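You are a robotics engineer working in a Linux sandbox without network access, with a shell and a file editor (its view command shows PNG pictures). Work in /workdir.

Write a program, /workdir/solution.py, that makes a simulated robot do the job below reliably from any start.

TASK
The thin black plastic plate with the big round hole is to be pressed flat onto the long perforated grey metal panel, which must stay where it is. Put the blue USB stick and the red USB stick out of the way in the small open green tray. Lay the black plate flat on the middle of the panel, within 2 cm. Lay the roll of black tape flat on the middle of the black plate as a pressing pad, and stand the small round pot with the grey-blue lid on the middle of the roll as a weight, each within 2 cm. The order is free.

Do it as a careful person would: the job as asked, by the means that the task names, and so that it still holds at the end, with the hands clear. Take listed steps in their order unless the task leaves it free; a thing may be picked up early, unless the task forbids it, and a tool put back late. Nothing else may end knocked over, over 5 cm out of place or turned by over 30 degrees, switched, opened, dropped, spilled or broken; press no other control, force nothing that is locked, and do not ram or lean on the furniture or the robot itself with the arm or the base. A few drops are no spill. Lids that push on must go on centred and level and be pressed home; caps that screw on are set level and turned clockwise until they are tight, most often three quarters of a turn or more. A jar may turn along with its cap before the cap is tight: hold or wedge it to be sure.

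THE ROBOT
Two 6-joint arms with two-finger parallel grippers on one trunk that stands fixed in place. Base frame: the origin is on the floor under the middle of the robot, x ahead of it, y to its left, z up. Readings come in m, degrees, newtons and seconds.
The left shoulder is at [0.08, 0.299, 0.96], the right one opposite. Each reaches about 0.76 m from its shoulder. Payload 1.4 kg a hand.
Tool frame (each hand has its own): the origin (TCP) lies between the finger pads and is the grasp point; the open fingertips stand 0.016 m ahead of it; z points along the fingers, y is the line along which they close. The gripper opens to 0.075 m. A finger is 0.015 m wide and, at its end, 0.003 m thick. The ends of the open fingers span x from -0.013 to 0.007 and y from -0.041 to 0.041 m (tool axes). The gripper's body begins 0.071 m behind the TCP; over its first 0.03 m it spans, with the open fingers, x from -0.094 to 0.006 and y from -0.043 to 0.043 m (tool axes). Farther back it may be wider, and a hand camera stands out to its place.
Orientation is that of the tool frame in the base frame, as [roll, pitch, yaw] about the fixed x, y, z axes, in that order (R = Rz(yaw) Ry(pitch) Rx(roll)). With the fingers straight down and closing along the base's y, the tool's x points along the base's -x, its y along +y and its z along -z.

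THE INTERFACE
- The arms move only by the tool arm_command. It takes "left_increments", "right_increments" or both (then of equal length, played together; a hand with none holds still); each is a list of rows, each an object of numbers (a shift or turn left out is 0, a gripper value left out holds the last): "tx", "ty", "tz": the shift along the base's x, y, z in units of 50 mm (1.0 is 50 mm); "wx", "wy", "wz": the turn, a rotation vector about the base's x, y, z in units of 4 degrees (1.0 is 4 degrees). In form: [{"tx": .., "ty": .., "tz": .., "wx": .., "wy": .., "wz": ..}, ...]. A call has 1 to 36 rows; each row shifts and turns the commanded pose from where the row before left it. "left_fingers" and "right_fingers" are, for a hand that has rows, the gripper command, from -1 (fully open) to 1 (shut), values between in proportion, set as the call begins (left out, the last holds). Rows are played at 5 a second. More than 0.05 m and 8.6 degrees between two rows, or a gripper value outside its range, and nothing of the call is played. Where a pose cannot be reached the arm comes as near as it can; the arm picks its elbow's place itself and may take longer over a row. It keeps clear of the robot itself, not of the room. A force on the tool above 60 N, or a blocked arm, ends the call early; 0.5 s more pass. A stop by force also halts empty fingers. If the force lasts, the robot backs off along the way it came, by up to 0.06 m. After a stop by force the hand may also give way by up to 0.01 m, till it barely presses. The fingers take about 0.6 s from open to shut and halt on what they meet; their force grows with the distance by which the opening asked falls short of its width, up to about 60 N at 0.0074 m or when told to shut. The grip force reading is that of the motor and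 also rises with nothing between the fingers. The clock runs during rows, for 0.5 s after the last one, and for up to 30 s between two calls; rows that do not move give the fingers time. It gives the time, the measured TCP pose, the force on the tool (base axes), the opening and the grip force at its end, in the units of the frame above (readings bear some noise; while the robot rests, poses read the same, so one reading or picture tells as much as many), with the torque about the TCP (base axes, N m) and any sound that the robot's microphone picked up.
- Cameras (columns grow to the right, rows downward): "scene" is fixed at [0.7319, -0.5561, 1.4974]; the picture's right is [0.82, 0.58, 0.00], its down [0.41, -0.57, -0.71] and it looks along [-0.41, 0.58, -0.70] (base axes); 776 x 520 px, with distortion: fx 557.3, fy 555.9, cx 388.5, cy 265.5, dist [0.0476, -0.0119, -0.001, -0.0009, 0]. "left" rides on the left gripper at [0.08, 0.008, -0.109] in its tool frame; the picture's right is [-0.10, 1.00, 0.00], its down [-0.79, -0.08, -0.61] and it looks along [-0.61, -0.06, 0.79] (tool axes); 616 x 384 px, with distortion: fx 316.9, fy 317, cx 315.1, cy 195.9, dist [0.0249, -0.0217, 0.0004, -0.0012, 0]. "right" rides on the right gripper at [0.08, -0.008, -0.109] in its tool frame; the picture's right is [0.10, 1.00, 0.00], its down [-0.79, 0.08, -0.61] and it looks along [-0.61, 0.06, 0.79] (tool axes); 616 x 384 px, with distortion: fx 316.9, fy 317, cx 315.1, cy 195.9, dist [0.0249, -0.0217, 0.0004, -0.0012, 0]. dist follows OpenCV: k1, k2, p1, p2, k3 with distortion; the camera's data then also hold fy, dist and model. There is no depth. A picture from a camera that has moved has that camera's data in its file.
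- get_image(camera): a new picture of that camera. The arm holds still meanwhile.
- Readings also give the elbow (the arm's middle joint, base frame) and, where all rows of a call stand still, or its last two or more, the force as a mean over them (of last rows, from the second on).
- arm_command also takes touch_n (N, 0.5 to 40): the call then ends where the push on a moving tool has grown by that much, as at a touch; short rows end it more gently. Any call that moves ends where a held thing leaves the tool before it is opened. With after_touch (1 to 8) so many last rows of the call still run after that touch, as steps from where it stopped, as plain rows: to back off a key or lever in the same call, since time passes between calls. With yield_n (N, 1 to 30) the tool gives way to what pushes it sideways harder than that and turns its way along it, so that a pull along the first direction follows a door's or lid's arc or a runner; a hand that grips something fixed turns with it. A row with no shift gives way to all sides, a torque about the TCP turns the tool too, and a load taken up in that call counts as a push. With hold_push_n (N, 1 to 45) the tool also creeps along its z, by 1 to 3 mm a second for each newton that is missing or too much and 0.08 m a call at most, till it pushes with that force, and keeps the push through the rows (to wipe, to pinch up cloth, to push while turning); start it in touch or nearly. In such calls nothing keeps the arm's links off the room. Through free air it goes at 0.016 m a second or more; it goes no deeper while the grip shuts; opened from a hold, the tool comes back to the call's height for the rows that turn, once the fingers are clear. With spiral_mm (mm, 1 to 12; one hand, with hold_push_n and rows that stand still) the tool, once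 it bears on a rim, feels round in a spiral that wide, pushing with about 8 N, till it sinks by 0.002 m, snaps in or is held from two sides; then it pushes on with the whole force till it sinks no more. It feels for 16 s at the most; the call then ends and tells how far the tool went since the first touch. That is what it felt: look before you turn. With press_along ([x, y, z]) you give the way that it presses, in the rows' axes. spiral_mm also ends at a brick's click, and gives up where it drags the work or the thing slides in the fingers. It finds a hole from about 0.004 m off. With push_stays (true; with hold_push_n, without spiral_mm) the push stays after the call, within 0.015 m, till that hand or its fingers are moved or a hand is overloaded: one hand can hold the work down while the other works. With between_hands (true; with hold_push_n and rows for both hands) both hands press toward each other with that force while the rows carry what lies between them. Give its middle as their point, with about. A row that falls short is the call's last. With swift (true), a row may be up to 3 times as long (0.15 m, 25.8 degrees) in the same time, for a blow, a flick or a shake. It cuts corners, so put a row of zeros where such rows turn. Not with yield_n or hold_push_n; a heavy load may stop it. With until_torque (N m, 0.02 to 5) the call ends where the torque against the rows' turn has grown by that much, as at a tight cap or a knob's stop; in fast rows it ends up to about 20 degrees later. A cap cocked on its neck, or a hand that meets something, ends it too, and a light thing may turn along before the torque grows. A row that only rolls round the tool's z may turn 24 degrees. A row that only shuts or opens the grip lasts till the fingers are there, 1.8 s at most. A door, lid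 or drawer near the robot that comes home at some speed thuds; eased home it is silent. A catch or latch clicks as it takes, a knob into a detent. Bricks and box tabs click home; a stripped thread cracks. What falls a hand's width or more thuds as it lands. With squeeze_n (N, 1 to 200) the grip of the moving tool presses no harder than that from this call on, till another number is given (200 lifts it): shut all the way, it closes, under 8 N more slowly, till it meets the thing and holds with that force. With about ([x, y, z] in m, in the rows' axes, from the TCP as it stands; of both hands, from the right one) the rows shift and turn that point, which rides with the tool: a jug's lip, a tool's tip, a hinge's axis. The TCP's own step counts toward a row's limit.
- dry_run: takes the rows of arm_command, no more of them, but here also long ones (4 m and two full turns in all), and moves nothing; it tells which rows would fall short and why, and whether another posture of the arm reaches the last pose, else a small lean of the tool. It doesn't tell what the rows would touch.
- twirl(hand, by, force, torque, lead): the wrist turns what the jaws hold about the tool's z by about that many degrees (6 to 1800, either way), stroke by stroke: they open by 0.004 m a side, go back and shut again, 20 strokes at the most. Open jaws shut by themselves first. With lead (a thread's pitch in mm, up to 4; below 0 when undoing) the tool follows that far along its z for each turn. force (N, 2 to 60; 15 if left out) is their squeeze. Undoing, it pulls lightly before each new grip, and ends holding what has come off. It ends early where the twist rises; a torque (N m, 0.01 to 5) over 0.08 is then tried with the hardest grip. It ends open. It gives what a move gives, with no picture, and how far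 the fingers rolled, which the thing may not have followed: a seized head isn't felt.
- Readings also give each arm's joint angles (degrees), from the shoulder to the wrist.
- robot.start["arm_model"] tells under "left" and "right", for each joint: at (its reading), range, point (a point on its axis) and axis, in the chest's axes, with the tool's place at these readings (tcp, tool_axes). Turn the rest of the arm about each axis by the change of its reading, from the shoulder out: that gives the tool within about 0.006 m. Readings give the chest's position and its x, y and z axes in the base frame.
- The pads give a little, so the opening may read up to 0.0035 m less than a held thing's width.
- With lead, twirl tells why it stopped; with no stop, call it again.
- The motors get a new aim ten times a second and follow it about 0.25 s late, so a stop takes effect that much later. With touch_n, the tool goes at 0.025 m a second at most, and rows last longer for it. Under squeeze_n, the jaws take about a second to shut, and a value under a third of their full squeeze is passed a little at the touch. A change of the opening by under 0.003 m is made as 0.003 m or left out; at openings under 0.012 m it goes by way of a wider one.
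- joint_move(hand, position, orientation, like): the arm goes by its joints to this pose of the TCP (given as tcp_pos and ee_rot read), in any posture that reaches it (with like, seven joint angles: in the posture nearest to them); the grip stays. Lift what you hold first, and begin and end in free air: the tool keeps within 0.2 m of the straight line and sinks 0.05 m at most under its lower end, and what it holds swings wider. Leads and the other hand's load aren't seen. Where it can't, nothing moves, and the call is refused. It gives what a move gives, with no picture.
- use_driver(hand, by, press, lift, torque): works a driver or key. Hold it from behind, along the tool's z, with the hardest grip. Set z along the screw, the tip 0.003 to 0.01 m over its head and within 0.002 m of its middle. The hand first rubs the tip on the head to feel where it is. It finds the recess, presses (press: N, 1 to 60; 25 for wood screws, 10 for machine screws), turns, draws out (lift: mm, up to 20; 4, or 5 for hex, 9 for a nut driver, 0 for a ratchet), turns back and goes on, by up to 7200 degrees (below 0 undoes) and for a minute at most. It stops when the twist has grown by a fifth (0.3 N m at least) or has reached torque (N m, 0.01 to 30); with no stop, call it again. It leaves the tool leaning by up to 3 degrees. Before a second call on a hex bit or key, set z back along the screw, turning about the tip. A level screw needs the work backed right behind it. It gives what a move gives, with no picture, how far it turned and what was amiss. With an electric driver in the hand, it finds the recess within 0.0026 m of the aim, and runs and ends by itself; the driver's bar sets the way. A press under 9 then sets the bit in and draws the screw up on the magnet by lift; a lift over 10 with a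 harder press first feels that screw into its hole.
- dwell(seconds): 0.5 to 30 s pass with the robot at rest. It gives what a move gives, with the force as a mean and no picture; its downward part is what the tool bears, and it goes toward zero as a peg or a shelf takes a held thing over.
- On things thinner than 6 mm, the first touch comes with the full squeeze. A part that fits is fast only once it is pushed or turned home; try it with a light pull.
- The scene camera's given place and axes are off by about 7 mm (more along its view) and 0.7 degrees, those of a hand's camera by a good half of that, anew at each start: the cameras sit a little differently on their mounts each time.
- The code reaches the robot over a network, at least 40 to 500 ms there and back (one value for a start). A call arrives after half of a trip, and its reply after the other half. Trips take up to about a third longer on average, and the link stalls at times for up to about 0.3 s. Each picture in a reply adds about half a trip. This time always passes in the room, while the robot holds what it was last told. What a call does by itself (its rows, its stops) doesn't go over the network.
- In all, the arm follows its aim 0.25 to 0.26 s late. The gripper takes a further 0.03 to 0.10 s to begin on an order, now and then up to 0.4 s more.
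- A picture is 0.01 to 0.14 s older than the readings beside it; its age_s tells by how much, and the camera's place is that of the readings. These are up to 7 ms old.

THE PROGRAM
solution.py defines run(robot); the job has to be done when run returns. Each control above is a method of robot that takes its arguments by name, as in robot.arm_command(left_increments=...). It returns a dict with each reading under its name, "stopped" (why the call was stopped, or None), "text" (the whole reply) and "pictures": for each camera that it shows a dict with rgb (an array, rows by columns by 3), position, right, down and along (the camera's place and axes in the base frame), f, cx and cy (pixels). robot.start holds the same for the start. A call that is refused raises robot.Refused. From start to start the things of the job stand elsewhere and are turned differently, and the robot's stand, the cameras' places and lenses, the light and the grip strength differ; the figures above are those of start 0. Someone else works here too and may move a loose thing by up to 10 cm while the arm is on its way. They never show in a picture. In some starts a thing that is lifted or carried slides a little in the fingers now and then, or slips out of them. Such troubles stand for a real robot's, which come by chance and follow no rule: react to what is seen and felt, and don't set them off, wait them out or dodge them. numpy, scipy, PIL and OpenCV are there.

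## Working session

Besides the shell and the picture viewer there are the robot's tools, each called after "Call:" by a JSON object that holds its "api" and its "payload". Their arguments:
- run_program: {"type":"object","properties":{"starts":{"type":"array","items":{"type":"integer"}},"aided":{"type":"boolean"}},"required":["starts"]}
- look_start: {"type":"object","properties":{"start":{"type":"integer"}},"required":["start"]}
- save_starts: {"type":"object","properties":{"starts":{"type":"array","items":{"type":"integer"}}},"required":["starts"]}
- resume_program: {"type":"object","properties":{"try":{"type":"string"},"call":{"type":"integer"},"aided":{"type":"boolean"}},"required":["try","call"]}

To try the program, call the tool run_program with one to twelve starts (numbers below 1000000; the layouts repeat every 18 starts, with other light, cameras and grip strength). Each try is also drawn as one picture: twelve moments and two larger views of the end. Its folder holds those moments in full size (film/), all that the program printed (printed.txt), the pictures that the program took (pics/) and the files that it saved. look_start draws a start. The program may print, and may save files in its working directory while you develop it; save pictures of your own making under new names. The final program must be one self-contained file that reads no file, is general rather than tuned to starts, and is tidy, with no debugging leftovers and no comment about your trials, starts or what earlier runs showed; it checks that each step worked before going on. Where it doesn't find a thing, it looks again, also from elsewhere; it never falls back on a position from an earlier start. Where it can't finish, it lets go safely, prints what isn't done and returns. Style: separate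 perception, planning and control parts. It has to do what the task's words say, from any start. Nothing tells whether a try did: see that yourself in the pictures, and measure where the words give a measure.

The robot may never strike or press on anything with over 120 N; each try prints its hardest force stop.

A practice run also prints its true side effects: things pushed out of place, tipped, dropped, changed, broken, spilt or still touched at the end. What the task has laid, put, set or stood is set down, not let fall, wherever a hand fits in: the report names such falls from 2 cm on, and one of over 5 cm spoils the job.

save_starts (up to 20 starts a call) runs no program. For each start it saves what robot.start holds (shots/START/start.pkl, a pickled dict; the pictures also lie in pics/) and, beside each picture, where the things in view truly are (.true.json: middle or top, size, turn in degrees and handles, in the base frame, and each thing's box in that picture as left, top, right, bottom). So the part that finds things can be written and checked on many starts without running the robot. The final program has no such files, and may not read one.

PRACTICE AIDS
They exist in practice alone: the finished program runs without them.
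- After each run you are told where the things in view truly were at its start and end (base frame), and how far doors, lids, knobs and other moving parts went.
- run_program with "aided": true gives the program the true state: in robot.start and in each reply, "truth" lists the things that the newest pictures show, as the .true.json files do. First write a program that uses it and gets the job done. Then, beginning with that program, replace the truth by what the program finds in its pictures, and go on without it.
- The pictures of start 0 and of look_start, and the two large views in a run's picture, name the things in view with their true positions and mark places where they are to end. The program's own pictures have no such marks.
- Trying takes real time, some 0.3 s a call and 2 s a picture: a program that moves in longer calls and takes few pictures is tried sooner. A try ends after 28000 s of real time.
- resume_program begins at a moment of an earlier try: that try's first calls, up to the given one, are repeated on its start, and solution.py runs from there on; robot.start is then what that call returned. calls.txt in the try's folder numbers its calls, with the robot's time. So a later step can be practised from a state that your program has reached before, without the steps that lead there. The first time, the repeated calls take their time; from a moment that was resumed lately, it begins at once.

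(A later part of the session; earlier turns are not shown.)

```bash
cd /workdir/dev; cat src/60_plan.py
```

```text
# ======================================================================================
# Planning
# ======================================================================================

HOVER = 80 * MM
CARRY_GAP = 13 * MM


def excess(value, start, scale):
    """A cost that is nil up to `start` and reaches 1 one `scale` beyond it."""
    return np.maximum((value - start) / scale, 0.0) ** 2


class Bench:
    """What is known of the work top, and what follows from that for the job."""
    TOLERANCE = 10 * MM
    FINGERS_ON_STICK = MM * rectangle(14, 32, (-5, 0))
    PANEL_ENDS = MM * np.array([(-120, 10, 0), (120, 10, 0)])

    def __init__(self, panel):
        self.panel = panel
        self.table = panel.p[2] - PANEL_THICKNESS
        self.poses = {}
        self.origins = {}

    def record(self, kind, pose):
        self.poses[kind] = pose
        self.origins.setdefault(kind, pose)

    @staticmethod
    def carriers(kind):
        """The loose things on which a thing may rest; it belongs on the last of them."""
        if kind in STICKS:
            return (PLATE, TRAY)
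        return STACK[:STACK.index(kind)] if kind in STACK else ()

    def outside(self, kind, points):
        return kind.footprint.outside(self.poses[kind].to_local(points))

    def support(self, kind, place):
        """The height at which a thing would rest at this place."""
        heights = [self.panel.p[2] if PANEL_SHAPE.outside(self.panel.to_local(place)) < 0 else self.table]
        heights += [self.poses[carrier].p[2] + carrier.deck for carrier in self.carriers(kind)
                    if carrier in self.poses and self.outside(carrier, place) < 0]
        return max(heights)

    def resting(self, kind, pose):
        """A pose brought level onto the thing's support."""
        return Pose.level([*pose.p[:2], self.support(kind, pose.p)], pose.yaw if kind.symmetry else 0.0)

    def lies_as(self, kind, pose, tolerance):
        """Whether no part of a thing is farther than the tolerance from where a pose would have it."""
        return np.abs(self.poses[kind].to_world(kind.corners) - pose.to_world(kind.corners)).max() < tolerance

    def seat(self, kind):
        """The middle of the surface on which a thing belongs."""
        if kind is PLATE:
            return self.panel @ Pose.level(PANEL_MIDDLE)
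        base = self.carriers(kind)[-1]
        return self.poses[base].raised(base.deck)

    def base_ready(self, kind):
        if kind is PLATE:
            return True
        return TRAY in self.poses if kind in STICKS else self.is_placed(self.carriers(kind)[-1])

    def is_placed(self, kind):
        if kind not in self.poses or not self.base_ready(kind):
            return False
        if kind in STICKS:
            return self.outside(TRAY, self.poses[kind].to_world(kind.body.corners)).max() < 2 * MM
        return self.poses[kind].distance_to(self.seat(kind)) < self.TOLERANCE

    def riders(self, kind, pose):
        """The later things of the stack that overlap a thing at this pose."""
        return [other for other in STACK if kind in self.carriers(other) and other in self.poses
                and kind.footprint.outside(pose.to_local(self.poses[other].p)) < other.radius - 3 * MM]

    def unplaced(self):
        return [kind for kind in STICKS + STACK if not self.is_placed(kind)]

    def next_to_move(self):
        """The first thing that is not in its place, or the topmost thing that is in its way."""
        kind = self.unplaced()[0]
        in_the_way = self.riders(kind, self.poses[kind]) + self.riders(kind, self.seat(kind))
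        return max(in_the_way, key=STACK.index, default=kind)

    def gap(self, points, ignored):
        """How far points keep clear of all loose things but one."""
        return min((kind.gaps(pose.to_local(points)).min() for kind, pose in self.poses.items()
                    if kind is not ignored), default=1.0)

    def goals(self, kind):
        """Poses, each with a cost, at which to set a thing down: its place, or aside if that isn't ready."""
        yaws = np.arange(36) * 10 * DEG
        if not self.base_ready(kind):
            places = [self.origins[kind].p, *self.panel.to_world(self.PANEL_ENDS)]
            aside = [Pose.level(place, yaw) for place in places for yaw in yaws]
            return [(excess(-self.gap(pose.to_world(kind.corners), kind), -20 * MM, 5 * MM), pose) for pose in aside]
        if kind in STICKS:
            return [goal for yaw in yaws for goal in self.tray_goals(kind, yaw)]
        seat = self.seat(kind)
        return [(excess(turn_between(yaw, 0.0, np.pi), 0.0, 10 * DEG) if kind is PLATE else 0.0,
                 seat @ Pose.level([0, 0, 0], yaw)) for yaw in yaws]

    def tray_goals(self, stick, yaw):
        """The roomiest place in each half of the tray for a stick at this yaw, and for the fingers on it.

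        The first stick leaves as much room for the second, opposite it.
        """
        other, = (kind for kind in STICKS if kind is not stick)
        seat, axes = self.seat(stick), rotation(UP * yaw)
        places = MM * at_height(np.array(list(product(range(-33, 34, 3), range(-21, 22, 3)))), 0.0)
        edge = np.linspace(stick.footprint.outline, np.roll(stick.footprint.outline, 1, axis=0), 5).reshape(-1, 2)
        points = places[:, None] + at_height(np.vstack([edge, self.FINGERS_ON_STICK]), 0.0) @ axes.T
        to_wall = (-TRAY.footprint.outside(points) - TRAY.wall).min(1)
        if self.is_placed(other):
            to_other = self.outside(other, seat.to_world(points)).min(1)
        else:
            to_other = other.footprint.outside((points + places[:, None]) @ axes).min(1)
        costs = excess(-to_wall, -10 * MM, 3 * MM) + excess(-to_other, -6 * MM, 3 * MM)
        costs += excess(np.linalg.norm(places, axis=1), 0.0, 0.1)
        best = [np.where(side * places @ axes[:, 1] > 0, costs, np.inf).argmin() for side in (-1, 1)]
        return [(costs[index], seat @ Pose(places[index], axes)) for index in best]

    def carry_height(self, kind, start, goal):
        """The height at which a thing's underside clears what lies near its way."""
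        way = np.linspace(start.p, goal.p, 20)
        tops = [pose.p[2] + other.height for other, pose in self.poses.items()
                if other is not kind and self.outside(other, way).min() < kind.radius + 30 * MM]
        return max([self.panel.p[2] + PLATE.height, start.p[2], goal.p[2]] + tops) + CARRY_GAP


@dataclass(frozen=True, eq=False)
class Hold:
    """A way to take a thing: the point between the pads and the hand's yaws, in the thing's frame.

    `slack` is by how much the fingers are wider than the thing as they come down; the hand may
    lean by `easy_pitch` at a cost of 1, and by `repitch` more or less when it sets the thing down.
    """
    point: tuple
    yaws: tuple
    width: float
    slack: float
    tip_height: float
    squeeze: float
    easy_pitch: float
    repitch: float = 0.0
    cost: float = 0.0

    def tool(self, yaw, pitch):
        """The tool's pose in the thing's frame."""
        axes = tool_axes(yaw, pitch)
        position = np.r_[self.point, 0.0] - axes @ PAD_END
        position[2] = self.tip_height - (hand_points(self.width) @ axes[2]).min()
        return Pose(position, axes)


ANY_YAW = tuple(np.arange(36) * 10 * DEG)
STICK_HOLDS = (Hold((-5 * MM, 0), (0, np.pi), 17.5 * MM, 16 * MM, 1.5 * MM, 20, 40 * DEG, repitch=10 * DEG),)
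HOLDS = {
    RED_STICK: STICK_HOLDS,
    BLUE_STICK: STICK_HOLDS,
    PLATE: (Hold((57.4 * MM, 2.3 * MM), (np.pi / 2, -np.pi / 2), 20.5 * MM, 18 * MM, 0.0, 18, 15 * DEG),
            Hold((30.3 * MM, 30.2 * MM), (0, np.pi), 22 * MM, 18 * MM, 0.0, 18, 15 * DEG, cost=6),
            Hold((30.3 * MM, -27.8 * MM), (0, np.pi), 26.5 * MM, 18 * MM, 0.0, 18, 15 * DEG, cost=6)),
    TAPE: (Hold((0, 0), ANY_YAW, 62 * MM, 13 * MM, 3 * MM, 20, 60 * DEG),),
    POT: (Hold((0, 0), ANY_YAW, 45 * MM, 24 * MM, 4 * MM, 20, 60 * DEG),),
}
RELEASE_SLACK = 8 * MM


@dataclass(frozen=True, eq=False)
class Grasp:
    """A hold with the hand's yaw and pitch chosen."""
    kind: Kind
    hold: Hold
    yaw: float
    pitch: float

    @cached_property
    def tool(self):
        return self.hold.tool(self.yaw, self.pitch)


def joint_path(model, joints, targets, stride):
    """Joint vectors along straight lines through the targets, or None if one is out of reach."""
    path, start = [], model.true(joints).tool
    for target in targets:
        step = start.step_to(target)
        count = int(np.ceil(max(np.linalg.norm(step[:3]) / stride, np.linalg.norm(step[3:]) / (5 * DEG), 1)))
        for k in range(1, count + 1):
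            joints = model.solve(start.stepped(step * k / count), joints, 0.5 * DEG)
            if joints is None:
                return None
            path.append(joints)
        start = target
    return path


def swing_path(joints, goal):
    """Joint vectors straight from one posture to another, for where the tool can't keep to a line."""
    count = int(np.ceil(np.abs(goal - joints).sum() / (5 * DEG)))
    return list(np.linspace(joints, goal, count + 1)[1:])


class Planner:
    """Chooses for one arm how to take a thing, how to set it down, and from where to look.

    Only the space between the robot and the things of the job is taken to be free of tall clutter,
    so the hand should stick out beyond it as little as it can.
    """
    GRID, GRID_HALF = 5 * MM, 1.2
    CLUTTER_HEIGHT = 0.26
    MAX_STRETCH = 0.515
    JOINT_MARGIN = 2 * DEG
    MAX_COST = 100.0

    def __init__(self, bench, model):
        self.bench, self.model = bench, model
        shapes = [bench.panel.to_world(PANEL_SHAPE.corners)]
        shapes += [pose.to_world(kind.corners) for kind, pose in bench.poses.items()]
        lanes = [(hull(np.vstack([shape, shape * [0, 1, 1], shape * [0, 0, 1]])), 1) for shape in shapes]
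        beyond = (drawing(lanes, self.GRID_HALF, self.GRID) < 0.5).astype(np.uint8)
        self.overhang = cv2.distanceTransform(beyond, cv2.DIST_L2, 5) * self.GRID

    def cost(self, tool, opening, ignored=None):
        """How unwelcome a pose of the hand is: for reach, for clutter, and for things nearby."""
        stretch, roll, motor = self.model.wrist(tool)
        if stretch > self.MAX_STRETCH or roll > self.model.limits[5, 1]:
            return np.inf
        points = np.vstack([tool.to_world(hand_points(opening)), motor])
        low = points[points[:, 2] < self.bench.table + self.CLUTTER_HEIGHT]
        columns, rows = np.round((low[:, :2] + self.GRID_HALF) / self.GRID).astype(int).T
        return (excess(stretch, 0.45, 25 * MM) + excess(roll, 30 * DEG, 80 * DEG)
                + excess(self.overhang[rows, columns].max(initial=0.0), 10 * MM, 30 * MM)
                + excess(-self.bench.gap(points, ignored), -10 * MM, 4 * MM))

    def reachable(self, tools):
        joints = None
        for tool in tools:
            joints = self.model.solve(tool, joints, self.JOINT_MARGIN)
            if joints is None:
                return False
        return True

    def releases(self, grasp, goals):
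        """The ways to set a held thing down that are within reach: (cost, goal, tool), best first."""
        hold, options = grasp.hold, []
        for change in {-hold.repitch, 0.0, hold.repitch}:
            if 0 <= grasp.pitch + change <= 35 * DEG:
                tool = hold.tool(grasp.yaw, grasp.pitch + change)
                options += [(cost + 2 * bool(change) + self.cost(goal @ tool, hold.width + RELEASE_SLACK, grasp.kind),
                             goal, goal @ tool) for cost, goal in goals if cost < self.MAX_COST]
        for cost, goal, tool in sorted(options, key=lambda option: option[0]):
            if cost < self.MAX_COST and self.reachable([tool, tool.raised(HOVER)]):
                yield cost, goal, tool

    def grasp(self, kind):
        """The best grasp for bringing a thing to where it has to go, and its cost; (None, inf) if none."""
        pose, goals = self.bench.poses[kind], self.bench.goals(kind)
        options = []
        for hold in HOLDS[kind]:
            for yaw, pitch in product(hold.yaws, np.arange(8) * 5 * DEG):
                grasp = Grasp(kind, hold, yaw, pitch)
                options.append((hold.cost + excess(pitch, 0.0, hold.easy_pitch)
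                                + self.cost(pose @ grasp.tool, hold.width + hold.slack, kind), grasp))
        best, lowest, tried = None, np.inf, set()
        for cost, grasp in sorted(options, key=lambda option: option[0]):
            if cost >= min(lowest, self.MAX_COST):
                break
            tool = pose @ grasp.tool
            if (grasp.hold, grasp.pitch) in tried or not self.reachable([tool, tool.raised(HOVER)]):
                continue
            tried.add((grasp.hold, grasp.pitch))
            cost += next(self.releases(grasp, goals), (np.inf,))[0]
            if cost < lowest:
                best, lowest = grasp, cost
        return best, lowest

    def viewpoints(self, point, distances):
        """Tool poses within reach, with their joints, that show a point above the fingers; best first."""
        sight = np.array([-0.36, 0.0, 0.933])
        towards = point - self.model.points[0]
        options = []
        for distance, turn, pitch, roll in product(distances, (0, -35, 35, -70, 70), (0, 12, 24), (0, -15, 15)):
            axes = tool_axes(np.arctan2(towards[1], towards[0]) + turn * DEG, pitch * DEG, roll * DEG)
            tool = Pose(point - axes @ (sight * distance + self.model.given_mount.p), axes)
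            if tool.p[2] > self.bench.table + 0.11 and self.cost(tool, FULL_OPENING) < 4:
                joints = self.model.solve(tool, margin=2 * self.JOINT_MARGIN)
                if joints is not None:
                    options.append((tool, joints))
        return options

    def varied_viewpoints(self, point, distances, count):
        """Viewpoints whose postures differ from one another as much as they can."""
        options = self.viewpoints(point, distances)
        chosen = options[:1]
        while 0 < len(chosen) < min(count, len(options)):
            chosen.append(max(options, key=lambda option: min(np.linalg.norm(option[1] - joints) for _, joints in chosen)))
        return [tool for tool, _ in chosen]
```

```bash
cd /workdir/dev; cat src/70_control.py src/80_job.py
```

```text
# ======================================================================================
# Control
# ======================================================================================

class Trouble(Exception):
    """A step did not work out; the message says what was noticed."""


class Arm:
    """Moves one hand in the calibrated frame, works its fingers and takes its pictures."""
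    ROW_KEYS = ("tx", "ty", "tz", "wx", "wy", "wz")
    ROW_UNITS = np.repeat([50 * MM, 4 * DEG], 3)
    MAX_ROWS = 34
    FRICTION_LEAD = np.array([0.12, 0.28, 0.26, 0.18, 0.2, 0.2]) * DEG

    def __init__(self, robot, side):
        self.robot, self.side = robot, side
        self.model = ArmModel(robot.start, side)
        self.rest = Pose(np.array([0.3, 0.33 if side == "left" else -0.33, 1.0]), tool_axes())
        self.lead = np.zeros(6)
        self.overdrive = 0.0
        self.table_colour = None
        self.held = None
        self.note(robot.start)

    def note(self, reading):
        self.joints = self.model.joints_of(reading)
        self.opening = reading[f"{self.side}_opening"]

    @property
    def tool(self):
        return self.model.true(self.joints).tool

    def send(self, rows, **options):
        reading = self.robot.arm_command(**{f"{self.side}_increments": rows}, **options)
        self.note(reading)
        if reading["stopped"]:
            raise Trouble(f"the {self.side} arm was stopped: {reading['stopped']}")

    def play(self, path):
        """Plays joint vectors as rows, each joint led by its friction."""
        for first in range(0, len(path), self.MAX_ROWS):
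            previous, rows = self.joints, []
            aim, self.overdrive = self.model.nominal(previous + self.lead).tool.raised(-self.overdrive), 0.0
            for joints in path[first:first + self.MAX_ROWS]:
                change = joints - previous
                self.lead = np.where(np.abs(change) > 0.05 * DEG, self.FRICTION_LEAD * np.sign(change), self.lead)
                following = self.model.nominal(joints + self.lead).tool
                rows.append(dict(zip(self.ROW_KEYS, (aim.step_to(following) / self.ROW_UNITS).tolist())))
                previous, aim = joints, following
            self.send(rows + [{}])

    def move(self, *targets, stride=15 * MM):
        """Moves along straight lines."""
        path = joint_path(self.model, self.joints, targets, stride)
        if path is None:
            raise Trouble(f"the {self.side} arm cannot reach a pose")
        self.play(path)

    def travel(self, target):
        """Moves well above the table to a pose, along a line if it can and else by the joints."""
        path = joint_path(self.model, self.joints, [target], 30 * MM)
        if path is None:
            goal = self.model.solve(target)
            if goal is None:
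                raise Trouble(f"the {self.side} arm cannot reach a pose")
            path = swing_path(self.joints, goal)
        self.play(path)

    def settle(self, target, tolerance=1.2 * MM):
        """Corrects what friction has left of the way to a pose in free air."""
        for _ in range(4):
            miss = self.tool.step_to(target)
            if np.linalg.norm(miss[:3]) < tolerance and np.linalg.norm(miss[3:]) < 1.5 * DEG:
                return
            self.move(target)

    def sink(self, target, step, give):
        """Steps down to a pose; returns True early if something holds the soft arm back by `give`."""
        lag = 0.0
        while (height := self.tool.p[2] - target.p[2]) > 1.5 * MM:
            aim = target.raised(max(height - step, 0.0))
            self.move(aim, stride=6 * MM)
            lag = max(lag + self.tool.p[2] - aim.p[2], 0.0)
            if lag > give:
                self.overdrive = lag
                return True
        return False

    def descend(self, target):
        """Comes straight down to a pose at which nothing should be in the way."""
        if self.sink(target, 12 * MM, 11 * MM):
            raise Trouble(f"the {self.side} hand met something on its way down")

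    def touch_down(self, target, depth):
        """Comes down gently till it rests on something, at most `depth` below a pose; returns whether it does."""
        return self.sink(target.raised(-depth), 3 * MM, 4.5 * MM)

    def set_opening(self, opening):
        if abs(opening - self.opening) > 2 * MM:
            self.send([{}] * 3, **{f"{self.side}_fingers": float(np.clip(1 - 2 * opening / FULL_OPENING, -1, 1))})

    def grip(self, squeeze):
        self.send([{}] * 7, squeeze_n=squeeze, **{f"{self.side}_fingers": 1.0})

    def holds(self, width):
        return -5 * MM < self.opening - width < 4 * MM

    def snapshot(self):
        return self.robot.get_image(camera=self.side)["pictures"][self.side], self.joints, self.opening

    def view_of(self, picture, joints, opening):
        tool = self.model.true(joints).tool
        view = replace(View.of(picture), pose=tool @ self.model.mount(), table=self.table_colour)
        return view.without_hand(tool, opening)

    def view(self):
        """A new picture, with the hand and what it holds masked out."""
        view = self.view_of(*self.snapshot())
        if self.held:
            view = view.without([(self.tool @ self.held.tool.inverse()).to_world(self.held.kind.corners)])
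        return view


# ======================================================================================
# The job
# ======================================================================================

class Job:
    """Calibrates the arms, then moves one thing after another, looking before and after each move."""
    WORK_AREA, TABLE_HEIGHTS = (0.45, 0.05), (0.68, 0.72, 0.76)
    SIGHTINGS = 6
    MAX_MOVES = 22

    def __init__(self, robot):
        self.robot = robot
        self.arms = [Arm(robot, "left"), Arm(robot, "right")]
        self.panel_finder = PanelFinder()
        self.bench = self.spotter = self.scene = None

    def run(self):
        self.bench = Bench(self.find_panel())
        self.spotter = Spotter(self.bench)
        views = [view for arm in self.arms for view in self.calibrate(arm)]
        self.survey(views)
        for _ in range(self.MAX_MOVES):
            try:
                for kind in (TRAY, *STICKS, *STACK):
                    if kind not in self.bench.poses:
                        self.locate(kind)
                if not self.bench.unplaced():
                    self.review()
                    if not self.bench.unplaced():
                        return
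                self.transfer(self.bench.next_to_move())
            except Trouble as trouble:
                print(f"Trying again: {trouble}.")
                self.recover()

    # ---- Sharing the space ----

    def park(self, arm):
        if np.linalg.norm(arm.tool.p - arm.rest.p) > 30 * MM:
            arm.travel(arm.rest)

    def make_room_for(self, arm):
        for other in self.arms:
            if other is not arm:
                self.park(other)

    def arms_by_distance(self, point):
        return sorted(self.arms, key=lambda arm: np.linalg.norm(point - arm.model.points[1]))

    # ---- Looking ----

    def scene_view(self):
        view = View.of(self.robot.get_image(camera="scene")["pictures"]["scene"])
        return view if self.scene is None else replace(self.scene, rgb=view.rgb)

    def first_views(self):
        """Uncalibrated views of the work area, from more and more places."""
        yield View.of(self.robot.start["pictures"]["scene"])
        for arm in self.arms:
            yield arm.view_of(self.robot.start["pictures"][arm.side], arm.joints, arm.opening)
        for arm in self.arms:
            self.park(arm)
        yield self.scene_view()
        for arm, (x, y) in product(self.arms, ((0.36, 0.1), (0.42, 0.0), (0.36, 0.25))):
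            self.make_room_for(arm)
            arm.travel(Pose(np.array([x, y * np.sign(arm.rest.p[1]), 0.97]), tool_axes(pitch=10 * DEG)))
            yield arm.view()

    def find_panel(self):
        for view in self.first_views():
            _, panel = self.panel_finder.search(view, self.WORK_AREA, self.TABLE_HEIGHTS)
            if self.panel_finder.sight(view, panel, rough=False):
                return panel
        raise Trouble("the panel was not found")

    def calibrate(self, arm):
        """Fits an arm's model to pictures of the panel from several postures; returns those views."""
        model, panel, shots = arm.model, self.bench.panel, []
        self.make_room_for(arm)
        for tool in Planner(self.bench, model).varied_viewpoints(panel.p, (0.36, 0.3, 0.24), 2 * self.SIGHTINGS):
            arm.travel(tool)
            shots.append(arm.snapshot())
            sighting = self.panel_finder.sight(arm.view_of(*shots[-1]), panel, rough=len(model.sightings) < 3)
            if sighting:
                model.add_sighting(arm.joints, sighting)
                model.fit()
            if len(model.sightings) == self.SIGHTINGS:
                break
        if len(model.sightings) < 3:
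            raise Trouble(f"the {arm.side} camera did not see the panel well enough")
        views = [arm.view_of(*shot) for shot in shots]
        model.fingertips = find_fingertips(views, model.expected_fingertips())
        model.fit()
        arm.table_colour = np.median([table_colour(view, panel) for view in views], axis=0)
        return [arm.view_of(*shot) for shot in shots]

    def survey(self, views):
        """Looks for all things in the views at hand and in one of the scene camera."""
        scene = self.scene_view()
        sighting = self.panel_finder.sight(scene, self.bench.panel, rough=True)
        scene = scene.seen_from(sighting.camera) if sighting else scene
        self.scene = replace(scene, table=table_colour(scene, self.bench.panel))
        for kind, view in product((TRAY, *STACK, *STICKS), [self.scene, *views]):
            if kind not in self.bench.poses and (pose := self.spotter.search(view, kind)):
                self.bench.record(kind, pose)

    def views_of(self, point, distances, count):
        """Fresh views of a place, by the nearer arm if it can look there."""
        for arm in self.arms_by_distance(point):
            tools = Planner(self.bench, arm.model).varied_viewpoints(point, distances, count)
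            for tool in tools:
                self.make_room_for(arm)
                arm.travel(tool)
                yield arm.view()
            if tools:
                return

    def views_all_round(self, point):
        """Fresh views of a place, if one is given, and then of the whole work top."""
        if point is not None:
            yield from self.views_of(point, (0.3, 0.24), 2)
        for arm in self.arms:
            self.park(arm)
        yield self.scene_view()
        for x, y in product((0.0, 0.1, -0.1), (0.3, -0.3, 0.0, 0.45, -0.45)):
            yield from self.views_of(self.bench.panel.p + [x, y, 0], (0.36, 0.3), 1)

    def spot(self, view, kind):
        """Looks for a thing in a view, first where it is believed to be; returns whether it showed."""
        pose = kind in self.bench.poses and self.spotter.confirm(view, kind) or self.spotter.search(view, kind)
        if pose:
            self.bench.record(kind, pose)
        return bool(pose)

    def locate(self, kind):
        """Finds a thing by looking from one place after another."""
        known = self.bench.poses.get(kind)
        if not any(self.spot(view, kind) for view in self.views_all_round(known and known.p)):
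            self.bench.poses.pop(kind, None)
            raise Trouble(f"the {kind.name} was not found")

    def check(self, view, *kinds):
        """Measures things anew in a view, and from elsewhere if it doesn't show them."""
        for kind in kinds:
            if not self.spot(view, kind):
                self.locate(kind)

    def check_panel(self, view):
        score, panel = self.panel_finder.refine(view, self.bench.panel, np.arange(-3, 4) * DEG, [0.0], 30 * MM)
        if score > 0.3:
            self.bench.panel = panel

    def review(self):
        """Looks at the finished stack and into the tray once more."""
        for view in self.views_of(self.bench.panel.p, (0.26, 0.3), 1):
            self.check_panel(view)
            self.check(view, POT, PLATE)
        for view in self.views_of(self.bench.poses[TRAY].p, (0.22, 0.26), 1):
            self.check(view, TRAY, *STICKS)

    # ---- Handling ----

    def choose_grasp(self, kind):
        for arm in self.arms_by_distance(self.bench.poses[kind].p + [0, 0, 0]):
            grasp, _ = Planner(self.bench, arm.model).grasp(kind)
            if grasp:
                return arm, grasp
        raise Trouble(f"no hand can bring the {kind.name} to its place")

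    def hover_over(self, kind):
        """Brings a hand over a thing till its camera shows that it lies as planned; returns arm and grasp."""
        for _ in range(4):
            arm, grasp = self.choose_grasp(kind)
            planned = self.bench.poses[kind]
            self.make_room_for(arm)
            arm.travel((planned @ grasp.tool).raised(HOVER))
            arm.set_opening(grasp.hold.width + grasp.hold.slack)
            if not self.spot(arm.view(), kind):
                self.locate(kind)
            elif self.bench.lies_as(kind, planned, 10 * MM):
                return arm, grasp
        raise Trouble(f"the {kind.name} was not where it had been seen")

    def pick_up(self, kind):
        """Grips a thing and returns the arm that holds it."""
        arm, grasp = self.hover_over(kind)
        seen = self.bench.poses[kind]
        above = (seen @ grasp.tool).raised(kind.height + 10 * MM)
        arm.settle((seen @ grasp.tool).raised(HOVER), 4 * MM)
        arm.descend(above)
        if not self.spot(arm.view(), kind) or not self.bench.lies_as(kind, seen, 8 * MM):
            raise Trouble(f"the {kind.name} is no longer under the hand")
        tool = self.bench.poses[kind] @ grasp.tool
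        arm.settle(tool.raised(kind.height + 6 * MM))
        arm.descend(tool.raised(6 * MM))
        if not arm.touch_down(tool, grasp.hold.tip_height + 7 * MM) or arm.tool.p[2] > tool.p[2] + 5 * MM:
            raise Trouble(f"the fingers did not come down beside the {kind.name}")
        if grasp.hold.tip_height:
            arm.move(arm.tool.raised(grasp.hold.tip_height))
        arm.grip(grasp.hold.squeeze)
        if not arm.holds(grasp.hold.width):
            raise Trouble(f"the fingers missed the {kind.name}")
        arm.held = grasp
        return arm

    def carry(self, arm, goal, tool, short_by=0.0):
        """Lifts the held thing just clear of what is on its way and brings it over a goal, or nearly."""
        kind = arm.held.kind
        start = arm.tool @ arm.held.tool.inverse()
        height = self.bench.carry_height(kind, start, goal)
        lifted, over = arm.tool.raised(max(height - start.p[2], 0.0)), tool.raised(height - goal.p[2])
        arm.settle(lifted, 4 * MM)
        share = max(1 - short_by / max(start.distance_to(goal), MM), 0.0)
        arm.move(lifted.stepped(lifted.step_to(over) * share))
        if not arm.holds(arm.held.hold.width):
            raise Trouble(f"the {kind.name} slipped from the fingers")
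        return over

    def choose_release(self, arm):
        kind = arm.held.kind
        for _, goal, tool in Planner(self.bench, arm.model).releases(arm.held, self.bench.goals(kind)):
            return goal, tool
        raise Trouble(f"the {arm.side} hand cannot set the {kind.name} down")

    def let_go(self, arm):
        """Opens the fingers and takes the hand straight up."""
        grasp, arm.held = arm.held, None
        self.bench.record(grasp.kind, self.bench.resting(grasp.kind, arm.tool @ grasp.tool.inverse()))
        arm.set_opening(grasp.hold.width + min(grasp.hold.slack, RELEASE_SLACK if grasp.kind in STICKS else np.inf))
        arm.move(arm.tool.raised(HOVER))

    def put_down(self, arm):
        """Sets the held thing down at its goal, having looked at what it is to rest on."""
        kind = arm.held.kind
        self.carry(arm, *self.choose_release(arm), short_by=0.0 if kind in STICKS else 90 * MM)
        view = arm.view()
        if kind is PLATE:
            self.check_panel(view)
        elif self.bench.base_ready(kind):
            base = self.bench.carriers(kind)[-1]
            if not (self.spot(view, base) or self.spot(self.scene_view(), base)):
                print(f"The {base.name} does not show from here.")
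        goal, tool = self.choose_release(arm)
        arm.settle(self.carry(arm, goal, tool))
        arm.descend(tool.raised(7 * MM))
        if not arm.touch_down(tool, 30 * MM):
            raise Trouble(f"nothing bore the {kind.name} where it was to go")
        self.let_go(arm)

    def transfer(self, kind):
        arm = self.pick_up(kind)
        self.put_down(arm)
        view = arm.view()
        if kind is PLATE:
            self.check_panel(view)
        self.check(view, *((TRAY, kind) if kind in STICKS else (kind,)))
        print(f"The {kind.name} is {'in its place' if self.bench.is_placed(kind) else 'not yet in its place'}.")

    def recover(self):
        """Leaves both hands empty and well above the table."""
        for arm in self.arms:
            if arm.held and arm.holds(arm.held.hold.width):
                origin = self.bench.poses[arm.held.kind]
                tool = origin @ arm.held.tool
                arm.settle(self.carry(arm, origin, tool), 4 * MM)
                arm.touch_down(tool, 10 * MM)
                self.let_go(arm)
            elif arm.held:
                self.bench.record(arm.held.kind, self.bench.resting(arm.held.kind, arm.tool @ arm.held.tool.inverse()))
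                arm.held = None
            rise = self.bench.table + 0.1 - arm.tool.p[2]
            if rise > 10 * MM:
                arm.set_opening(min(arm.opening + RELEASE_SLACK, FULL_OPENING))
                arm.move(arm.tool.raised(rise))

    def finish(self):
        """Takes the hands clear and says what is left undone."""
        if self.bench:
            self.recover()
        for arm in self.arms:
            self.park(arm)
        undone = self.bench.unplaced() if self.bench else STICKS + STACK
        print("Not in place: " + ", ".join(kind.name for kind in undone) if undone else "The job is done.")


def run(robot):
    job = Job(robot)
    try:
        job.run()
    except (Trouble, robot.Refused) as trouble:
        print(f"Giving up: {trouble}.")
    job.finish()
```

```bash
cd /workdir/dev; cat src/30_view.py src/35_find.py
```

```text
# ======================================================================================
# Perception
# ======================================================================================

@dataclass(frozen=True, eq=False)
class View:
    """A picture with its lens, its camera's pose, a mask of what isn't hidden, and the table's colour."""
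    rgb: np.ndarray
    lens: np.ndarray
    distortion: np.ndarray
    pose: Pose
    free: np.ndarray
    table: np.ndarray = None

    @staticmethod
    def of(picture):
        axes = np.stack([picture["right"], picture["down"], picture["along"]], axis=1)
        lens = np.array([[picture["f"], 0, picture["cx"]],
                         [0, picture.get("fy", picture["f"]), picture["cy"]], [0, 0, 1.0]])
        return View(picture["rgb"], lens, np.array(picture.get("dist", np.zeros(5)), float),
                    Pose(np.array(picture["position"], float), nearest_rotation(axes)),
                    np.ones(picture["rgb"].shape[:2], np.float32))

    def seen_from(self, pose):
        return replace(self, pose=pose)

    def project(self, points):
        local = self.pose.to_local(points)
        depth = np.maximum(local[..., 2], 1e-3)
        x, y = local[..., 0] / depth, local[..., 1] / depth
        r2 = np.minimum(x * x + y * y, 2.0)
        k1, k2, p1, p2, k3 = self.distortion
        gain = 1 + r2 * (k1 + r2 * (k2 + r2 * k3))
        u = x * gain + 2 * p1 * x * y + p2 * (r2 + 2 * x * x)
        v = y * gain + 2 * p2 * x * y + p1 * (r2 + 2 * y * y)
        return np.stack([self.lens[0, 0] * u + self.lens[0, 2], self.lens[1, 1] * v + self.lens[1, 2]], -1)

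    def rays(self, pixels):
        ideal = cv2.undistortPoints(np.asarray(pixels, float).reshape(-1, 1, 2), self.lens, self.distortion)
        return at_height(ideal.reshape(-1, 2), 1.0) @ self.pose.R.T

    def top_view(self, frame, half_size, step, *images):
        """Resamples images onto the x-y plane of a frame; the frame's origin is the middle pixel."""
        nx, ny = np.round(np.broadcast_to(half_size, 2) / step).astype(int)
        x, y = np.meshgrid(np.arange(-nx, nx + 1) * step, np.arange(-ny, ny + 1) * step)
        pixels = self.project(frame.to_world(np.dstack([x, y, 0 * x]))).astype(np.float32)
        return [cv2.remap(image, pixels, None, cv2.INTER_LINEAR) for image in images]

    def without(self, solids):
        """This view with some convex solids, each given by its corners, masked out."""
        hidden = np.zeros(self.free.shape, np.uint8)
        for corners in solids:
            if self.pose.to_local(corners)[:, 2].min() > 5 * MM:
                cv2.fillConvexPoly(hidden, cv2.convexHull(self.project(corners).astype(np.int32)), 1)
        return replace(self, free=self.free * (1 - cv2.dilate(hidden, np.ones((7, 7)))))

    def without_hand(self, tool, opening):
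        """This view with the fingers and the gripper's body masked out."""
        parts = [np.vstack([finger_corners(opening, side, a), finger_corners(opening, side, b)])
                 for side in (-1, 1) for a, b in zip(FINGER_SECTIONS, FINGER_SECTIONS[1:])]
        parts.append(MM * np.array(list(product((5, -60), (-65, 65), (-62, -110)))))
        return self.without([tool.to_world(part) for part in parts])


def edge_field(image, faint):
    """Edge directions as doubled angles, of unit length wherever the contrast exceeds `faint`."""
    image = np.atleast_3d(cv2.GaussianBlur(image, (0, 0), 1.0))
    gy, gx = np.gradient(image, axis=(0, 1))
    strength = (gx * gx + gy * gy).sum(2) + faint ** 2
    field = np.dstack([(gx * gx - gy * gy).sum(2), (2 * gx * gy).sum(2)]) / strength[..., None]
    return field.astype(np.float32)


def edges_from_above(view, frame, half_size, step, faint):
    """The edge field of a top view, blank where the picture shows nothing, and that mask."""
    rgb, free = view.top_view(frame, half_size, step, view.rgb, view.free)
    red, green, blue = np.moveaxis(np.log(rgb.astype(np.float32) + 10), 2, 0)
    channels = np.dstack([(red + green + blue) / 3, 1.5 * (red - (green + blue) / 2), 0.7 * (green - blue)])
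    free = cv2.erode((free > 0.99).astype(np.float32), np.ones((7, 7)))
    return edge_field(channels, faint) * free[..., None], free


def drawing(layers, half_size, step):
    """Paints (outline, value) layers onto the same grid that View.top_view samples."""
    fine = 4
    half = np.round(np.broadcast_to(half_size, 2) / step).astype(int)
    canvas = np.zeros((2 * half[::-1] + 1) * fine, np.float32)
    for outline, value in layers:
        corners = (outline / step + half + 0.5) * fine - 0.5
        cv2.fillPoly(canvas, [np.round(corners * 16).astype(np.int32)], float(value), shift=4)
    return cv2.resize(canvas, None, fx=1 / fine, fy=1 / fine, interpolation=cv2.INTER_AREA)


def peak(scores):
    """The highest score and its offset (x, y) from the middle of the map, to a fraction of a pixel."""
    row, column = np.unravel_index(scores.argmax(), scores.shape)
    offset = []
    for index, line in ((column, scores[row]), (row, scores[:, column])):
        fraction = 0.0
        if 0 < index < len(line) - 1:
            before, top, after = line[index - 1:index + 2]
            fraction = 0.5 * (before - after) / min(before + after - 2 * top, -1e-9)
        offset.append(index + fraction - (len(line) - 1) / 2)
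    return float(scores[row, column]), np.array(offset)


@dataclass(frozen=True, eq=False)
class PanelSighting:
    """A camera pose measured against the panel, with the covariance of a step from it."""
    camera: Pose
    covariance: np.ndarray
    marks: int


class PanelFinder:
    """Finds the panel by its outline and holes. The panel's frame lies in its top face."""
    HALF_SIZE = np.array([204, 104]) * MM
    MIN_MARKS = 14

    def __init__(self):
        layers = [(PANEL_OUTLINE, 1)] + [(hole, 0) for hole in PANEL_HOLES]
        self.templates = {step: edge_field(drawing(layers, self.HALF_SIZE, step * MM), 0.1)
                          for step in (1, 2, 4)}

    def best_match(self, view, frames, spread, step):
        """The best score, and its frame, among the given frames each shifted by up to `spread`."""
        template, best = self.templates[step], (-1.0, None)
        for frame in frames:
            field, _ = edges_from_above(view, frame, self.HALF_SIZE + spread, step * MM, 0.02)
            score, offset = peak(cv2.matchTemplate(field, template, cv2.TM_CCORR) / (template ** 2).sum())
            if score > best[0]:
                best = (score, frame @ Pose.level([*offset * step * MM, 0]))
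        return best

    def refine(self, view, frame, turns, rises, spread):
        """Tries small turns, and heights along the line of sight, around a frame."""
        sight = (view.pose.p - frame.p) / (view.pose.p - frame.p)[2]
        frames = [Pose.level(frame.p + sight * rise, frame.yaw + turn) for turn in turns for rise in rises]
        return self.best_match(view, frames, spread, 2)

    def search(self, view, centre, heights):
        """Looks for the panel anywhere round a place; returns a score and its frame."""
        rough = [self.best_match(view, [Pose.level([*centre, height], yaw) for height in heights], 0.28, 4)
                 for yaw in np.arange(0, 360, 4) * DEG]
        rough.sort(key=lambda match: -match[0])
        return max((self.refine(view, frame, np.arange(-3, 4) * DEG, np.arange(-24, 25, 8) * MM, 12 * MM)
                    for _, frame in rough[:4]), key=lambda match: match[0])

    def match_marks(self, view, frame, spread, patch):
        """Finds the holes and corners one by one; returns their model points and pixels."""
        field, _ = edges_from_above(view, frame, self.HALF_SIZE + spread * MM, MM, 0.01)
        found, places = [], []
        for index, mark in enumerate(PANEL_MARKS):
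            size = np.ptp(PANEL_HOLES[index] - mark) / 2 / MM + 4 if index < len(PANEL_HOLES) else 12
            half = max(patch, int(size))
            x, y = np.round((mark + self.HALF_SIZE) / MM).astype(int) - half
            template = self.templates[1][y:y + 2 * half + 1, x:x + 2 * half + 1]
            window = field[y:y + 2 * (half + spread) + 1, x:x + 2 * (half + spread) + 1]
            score, offset = peak(cv2.matchTemplate(window, template, cv2.TM_CCORR) / (template ** 2).sum())
            if score > 0.4 and np.abs(offset).max() < spread:
                found.append(mark)
                places.append(mark + offset * MM)
        found, places = (at_height(np.reshape(points, (-1, 2)), 0.0) for points in (found, places))
        return found, view.project(frame.to_world(places))

    def sight(self, view, panel, rough):
        """Measures the camera's pose against the panel; `rough` if the view's pose is far off."""
        frame = panel
        if rough:
            height = view.pose.p[2] - panel.p[2]
            _, frame = self.refine(view, panel, np.arange(-10, 11, 2) * DEG,
                                   height * np.array([-0.1, -0.05, 0, 0.05, 0.1]), 70 * MM)
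        camera, prior = view.pose, np.repeat([0.03, 0.1], 3)
        for spread, patch in ((9, 24), (7, 14), (4, 9), (3, 9)):
            marks, pixels = self.match_marks(view.seen_from(camera), frame, spread, patch)
            if len(marks) < 6:
                return None
            points, frame = panel.to_world(marks), panel

            def misfit(step):
                seen = view.seen_from(view.pose.stepped(step)).project(points)
                return np.r_[(seen - pixels).ravel(), step / prior]

            start = least_squares(misfit, view.pose.step_to(camera), x_scale=0.01).x
            fit = least_squares(misfit, start, loss="cauchy", f_scale=0.7, x_scale=0.01)
            camera = view.pose.stepped(fit.x)
        good = int((np.linalg.norm(fit.fun[:-6].reshape(-1, 2), axis=1) < 1.2).sum())
        if good < max(self.MIN_MARKS, 0.7 * len(marks)):
            return None
        return PanelSighting(camera, 0.6 ** 2 * np.linalg.inv(fit.jac.T @ fit.jac + np.diag(prior ** -2)), good)


def finger_apexes(opening):
    x, y, z = FINGER_APEX
    return np.array([(x, side * (opening / 2 + y), z) for side in (-1, 1)])


def find_fingertips(views, expected):
    """Pixels of the open fingers' apexes, from several pictures of one hand camera, or None."""
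    zoom, half = 4, 32
    grey = np.max([cv2.GaussianBlur(view.rgb.mean(2).astype(np.float32), (0, 0), 0.6) for view in views], axis=0)
    tips = []
    for side, (u, v) in zip((-1, 1), np.round(expected).astype(int)):
        crop = cv2.resize(grey[v - half:v + half + 1, u - half:u + half + 1], None, fx=zoom, fy=zoom,
                          interpolation=cv2.INTER_CUBIC)
        dark, light = np.percentile(crop, (2, 70))
        labels, _ = ndimage.label(crop < (dark + light) / 2)
        bottom = labels[-1][labels[-1] > 0]
        if light < 1.3 * dark or not len(bottom):
            return None
        rows, columns = np.nonzero(labels == np.bincount(bottom).argmax())
        advance = -rows - 0.3 * side * columns
        apex = advance > advance.max() - zoom
        if rows.min() == 0:
            return None
        tips.append((np.array([columns[apex].mean(), rows[apex].mean()]) + 0.5) / zoom - 0.5 + (u - half, v - half))
    offsets = np.array(tips) - expected
    return np.array(tips) if np.abs(offsets).max() < 24 and np.abs(offsets[0] - offsets[1]).max() < 9 else None


def table_colour(view, panel):
    """The colour of the lit table top beside the panel, as this camera renders it."""
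    rgb, free = view.top_view(panel, (0.5, 0.14), 5 * MM, view.rgb, view.free)
    bare = drawing([(rectangle(0.37, 0.16), 1)], (0.5, 0.14), 5 * MM) < 0.5
    pixels = rgb[bare & (free > 0.99)].astype(np.float32)
    brightness = pixels.sum(1)
    low, high = np.percentile(brightness, (55, 90))
    return np.median(pixels[(brightness >= low) & (brightness <= high)], axis=0)


def ramp(values, start, end):
    return np.clip((values - start) / (end - start), 0, 1)


def colour_cue(colour, rgb, table, step):
    """How much each pixel of a top view looks like the named colour, from 0 to 1."""
    logs = np.log(cv2.GaussianBlur(rgb.astype(np.float32), (0, 0), 0.7) / table + 0.08) - np.log(1.08)
    light, red, blue = logs.mean(2), logs[..., 0] - logs[..., 1], logs[..., 2] - logs[..., 1]
    if colour == "red":
        return ramp(red, 0.15, 0.45)
    if colour == "blue":
        return ramp(blue, 0.12, 0.32) * ramp(blue + red, -0.08, 0.08)
    if colour == "green":
        return ramp(-red - blue, 0.12, 0.32) * ramp(-blue, -0.03, 0.05)
    if colour == "slate":
        return ramp(blue - red, 0.1, 0.22) * ramp(blue - red, 0.7, 0.55) * ramp(blue, 0.0, 0.07)
    if colour == "black":
        return ramp(light, -0.65, -1.15) * ramp(np.hypot(red, blue), 0.3, 0.18)
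    broad = ndimage.grey_opening(light, 2 * int(4 * MM / step) + 1)
    return ramp(light - broad, 0.06, 0.2)


@dataclass(frozen=True, eq=False)
class Found:
    """A thing's pose, how well its colour and its edges matched, and the share of it in sight."""
    pose: Pose
    colour: float
    edges: float
    visible: float

    @property
    def score(self):
        return (self.colour + self.edges) / 2


class ThingFinder:
    """Finds things that lie flat by matching their models to a top view of one picture."""
    RIM = 6 * MM

    def __init__(self, view):
        self.view = view

    def cue(self, kind, frame, half_size, step):
        rgb, free = self.view.top_view(frame, half_size, step, self.view.rgb, self.view.free)
        free = (free > 0.99).astype(np.float32)
        return (colour_cue(kind.colour, rgb, self.view.table, step) * free).astype(np.float32), free

    def candidates(self, kind, centre, spread, count=5):
        """Places that show the thing's markings, or else a patch of its colour and size, best first."""
        step, frame = 2 * MM, Pose.level(centre + UP * kind.height)
        width = np.ptp(kind.body.outline, axis=0).mean() / step
        if kind.core:
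            rings = drawing([(ring, 1 + index % 2) for index, ring in enumerate(kind.markings)], kind.radius + self.RIM, step)
            field, _ = edges_from_above(self.view, frame, np.add(spread, kind.radius), step, 0.025)
            template = edge_field(rings, 0.1)
            response = cv2.matchTemplate(field, template, cv2.TM_CCORR) / (template ** 2).sum()
        else:
            cue, _ = self.cue(kind, frame, np.add(spread, kind.radius), step)
            response = cv2.GaussianBlur(cue, (0, 0), 0.25 * width) - cv2.GaussianBlur(cue, (0, 0), 0.8 * width)
        rows, columns = np.nonzero((response == ndimage.maximum_filter(response, int(width))) & (response > 0.05))
        order = np.argsort(-response[rows, columns])[:count]
        offsets = (np.c_[columns, rows][order] - np.array(response.shape[::-1]) // 2) * step
        return centre + at_height(offsets, 0.0)

    def templates(self, kind, pose, half_size, step):
        """Where the thing's colour, its surroundings and its edges would show in the top view."""
        eye = self.view.pose.p - pose.p

        def cast(points):
            points = points @ pose.R.T
            flat = eye + (points - eye) * ((kind.height - eye[2]) / (points[:, 2:] - eye[2]))
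            return cv2.convexHull(flat[:, :2].astype(np.float32))[:, 0]

        body = [(cast(kind.body.corners), 1)]
        if kind.hole is not None:
            body.append((cast(at_height(kind.hole, kind.height / 2)), 0))
        extra = [(cast(kind.extra.corners), 2)] if kind.extra else []
        markings = [(cast(at_height(line, kind.height)), 2 + index % 2) for index, line in enumerate(kind.markings)]
        edges = edge_field(drawing(extra + body + markings, half_size, step), 0.1)
        if kind.core:
            face, core, bore = (drawing([(ring, 1)], half_size, step) for ring, _ in markings)
            return core - bore, face - cv2.dilate(core, np.ones((3, 3))), edges
        inside, whole = drawing(body, half_size, step), drawing(extra + body, half_size, step).clip(0, 1)
        reach = 2 * int(self.RIM / step) + 1
        outside = cv2.dilate(whole, cv2.getStructuringElement(cv2.MORPH_ELLIPSE, (reach, reach))) - whole
        return inside, outside, edges

    def fit(self, kind, centre, yaws, spread, step):
        """The best match among the given yaws, within `spread` of a place."""
        def match(image, template):
            return cv2.matchTemplate(image, template, cv2.TM_CCORR)

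        eye = self.view.pose.p - centre
        slant = np.linalg.norm(eye[:2]) / max(eye[2] - kind.height, 0.02)
        half_size = step * np.ceil((kind.radius + self.RIM + kind.height * min(slant, 3)) / step + 2)
        window, frame = half_size + step * np.ceil(spread / step), Pose.level(centre + UP * kind.height)
        cue, free = self.cue(kind, frame, window, step)
        field, sharp = edges_from_above(self.view, frame, window, step, 0.025)
        best = None
        for yaw in yaws:
            inside, outside, edges = self.templates(kind, Pose.level(centre, yaw), half_size, step)
            weight = (edges ** 2).sum(2)
            visible = match(sharp, weight) / weight.sum()
            colour = (match(cue, inside) / np.maximum(match(free, inside), 0.6 * inside.sum())
                      - match(cue, outside) / np.maximum(match(free, outside), 0.6 * outside.sum()))
            edge = match(field, edges) / (np.maximum(visible, 0.6) * weight.sum())
            score, offset = peak((colour + edge) / 2)
            if best is None or score > best.score:
                column, row = np.round(offset).astype(int) + len(edge) // 2
                best = Found(Pose.level(centre + [*offset * step, 0], yaw),
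                             *(float(scores[row, column]) for scores in (colour, edge, visible)))
        return best

    def polish(self, kind, found):
        for turns, spread, step in ((np.arange(-2, 3) * 3 * DEG, 5 * MM, 1.2 * MM),
                                    (np.arange(-2, 3) * DEG, 2.4 * MM, 0.8 * MM)):
            found = self.fit(kind, found.pose.p, found.pose.yaw + (turns if kind.symmetry else np.zeros(1)), spread, step)
        return found

    def near(self, kind, centre, spread=30 * MM):
        """The best match close to a place on the thing's support, whatever its quality."""
        yaws = np.arange(0, kind.symmetry, 9 * DEG) if kind.symmetry else [0.0]
        return self.fit(kind, np.asarray(centre, float), yaws, spread, 2 * MM)

    def search(self, kind, centre, spread):
        """The two best matches in a region of the support."""
        matches = [self.near(kind, place) for place in self.candidates(kind, np.asarray(centre, float), spread)]
        return sorted(matches, key=lambda found: -found.score)[:2]


class Spotter:
    """Finds the things of the job in calibrated views, each at the height of what it rests on."""
    REGION = (0.3, 0.65)
    GOOD_SCORE, FAIR_SCORE = 0.66, 0.55

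    def __init__(self, bench):
        self.bench = bench

    def finder(self, view, kind):
        riders = self.bench.riders(kind, self.bench.poses[kind]) if kind in self.bench.poses else ()
        return ThingFinder(view.without([self.bench.poses[rider].to_world(rider.corners) for rider in riders]))

    def grounded(self, finder, kind, found):
        """A match moved along its line of sight onto its support, and polished there."""
        sight = finder.view.pose.p - found.pose.raised(kind.height).p
        rise = self.bench.support(kind, found.pose.p) - found.pose.p[2]
        return finder.polish(kind, replace(found, pose=found.pose.shifted(sight / sight[2] * rise)))

    def confirm(self, view, kind):
        """The thing's pose if it shows, at least in part, close to where it is believed to be."""
        finder, pose = self.finder(view, kind), self.bench.poses[kind]
        turns = np.arange(-3, 4) * 6 * DEG if kind.symmetry else np.zeros(1)
        found = self.grounded(finder, kind, finder.fit(kind, pose.p, pose.yaw + turns, 16 * MM, 1.6 * MM))
        return found.pose if found.score > self.FAIR_SCORE and found.visible > 0.45 else None

    def search(self, view, kind):
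        """The thing's pose if it shows well anywhere on the work top."""
        finder, middle = self.finder(view, kind), self.bench.panel.p
        matches = finder.search(kind, [*middle[:2], self.bench.table], self.REGION)
        for carrier in self.bench.carriers(kind):
            if carrier in self.bench.poses:
                matches += finder.search(kind, self.bench.poses[carrier].raised(carrier.deck).p, carrier.radius)
        matches = [self.grounded(finder, kind, found) for found in matches if found.score > 0.35]
        matches = [found for found in matches if found.score > self.GOOD_SCORE and found.visible > 0.75]
        return max(matches, key=lambda found: found.score).pose if matches else None
```

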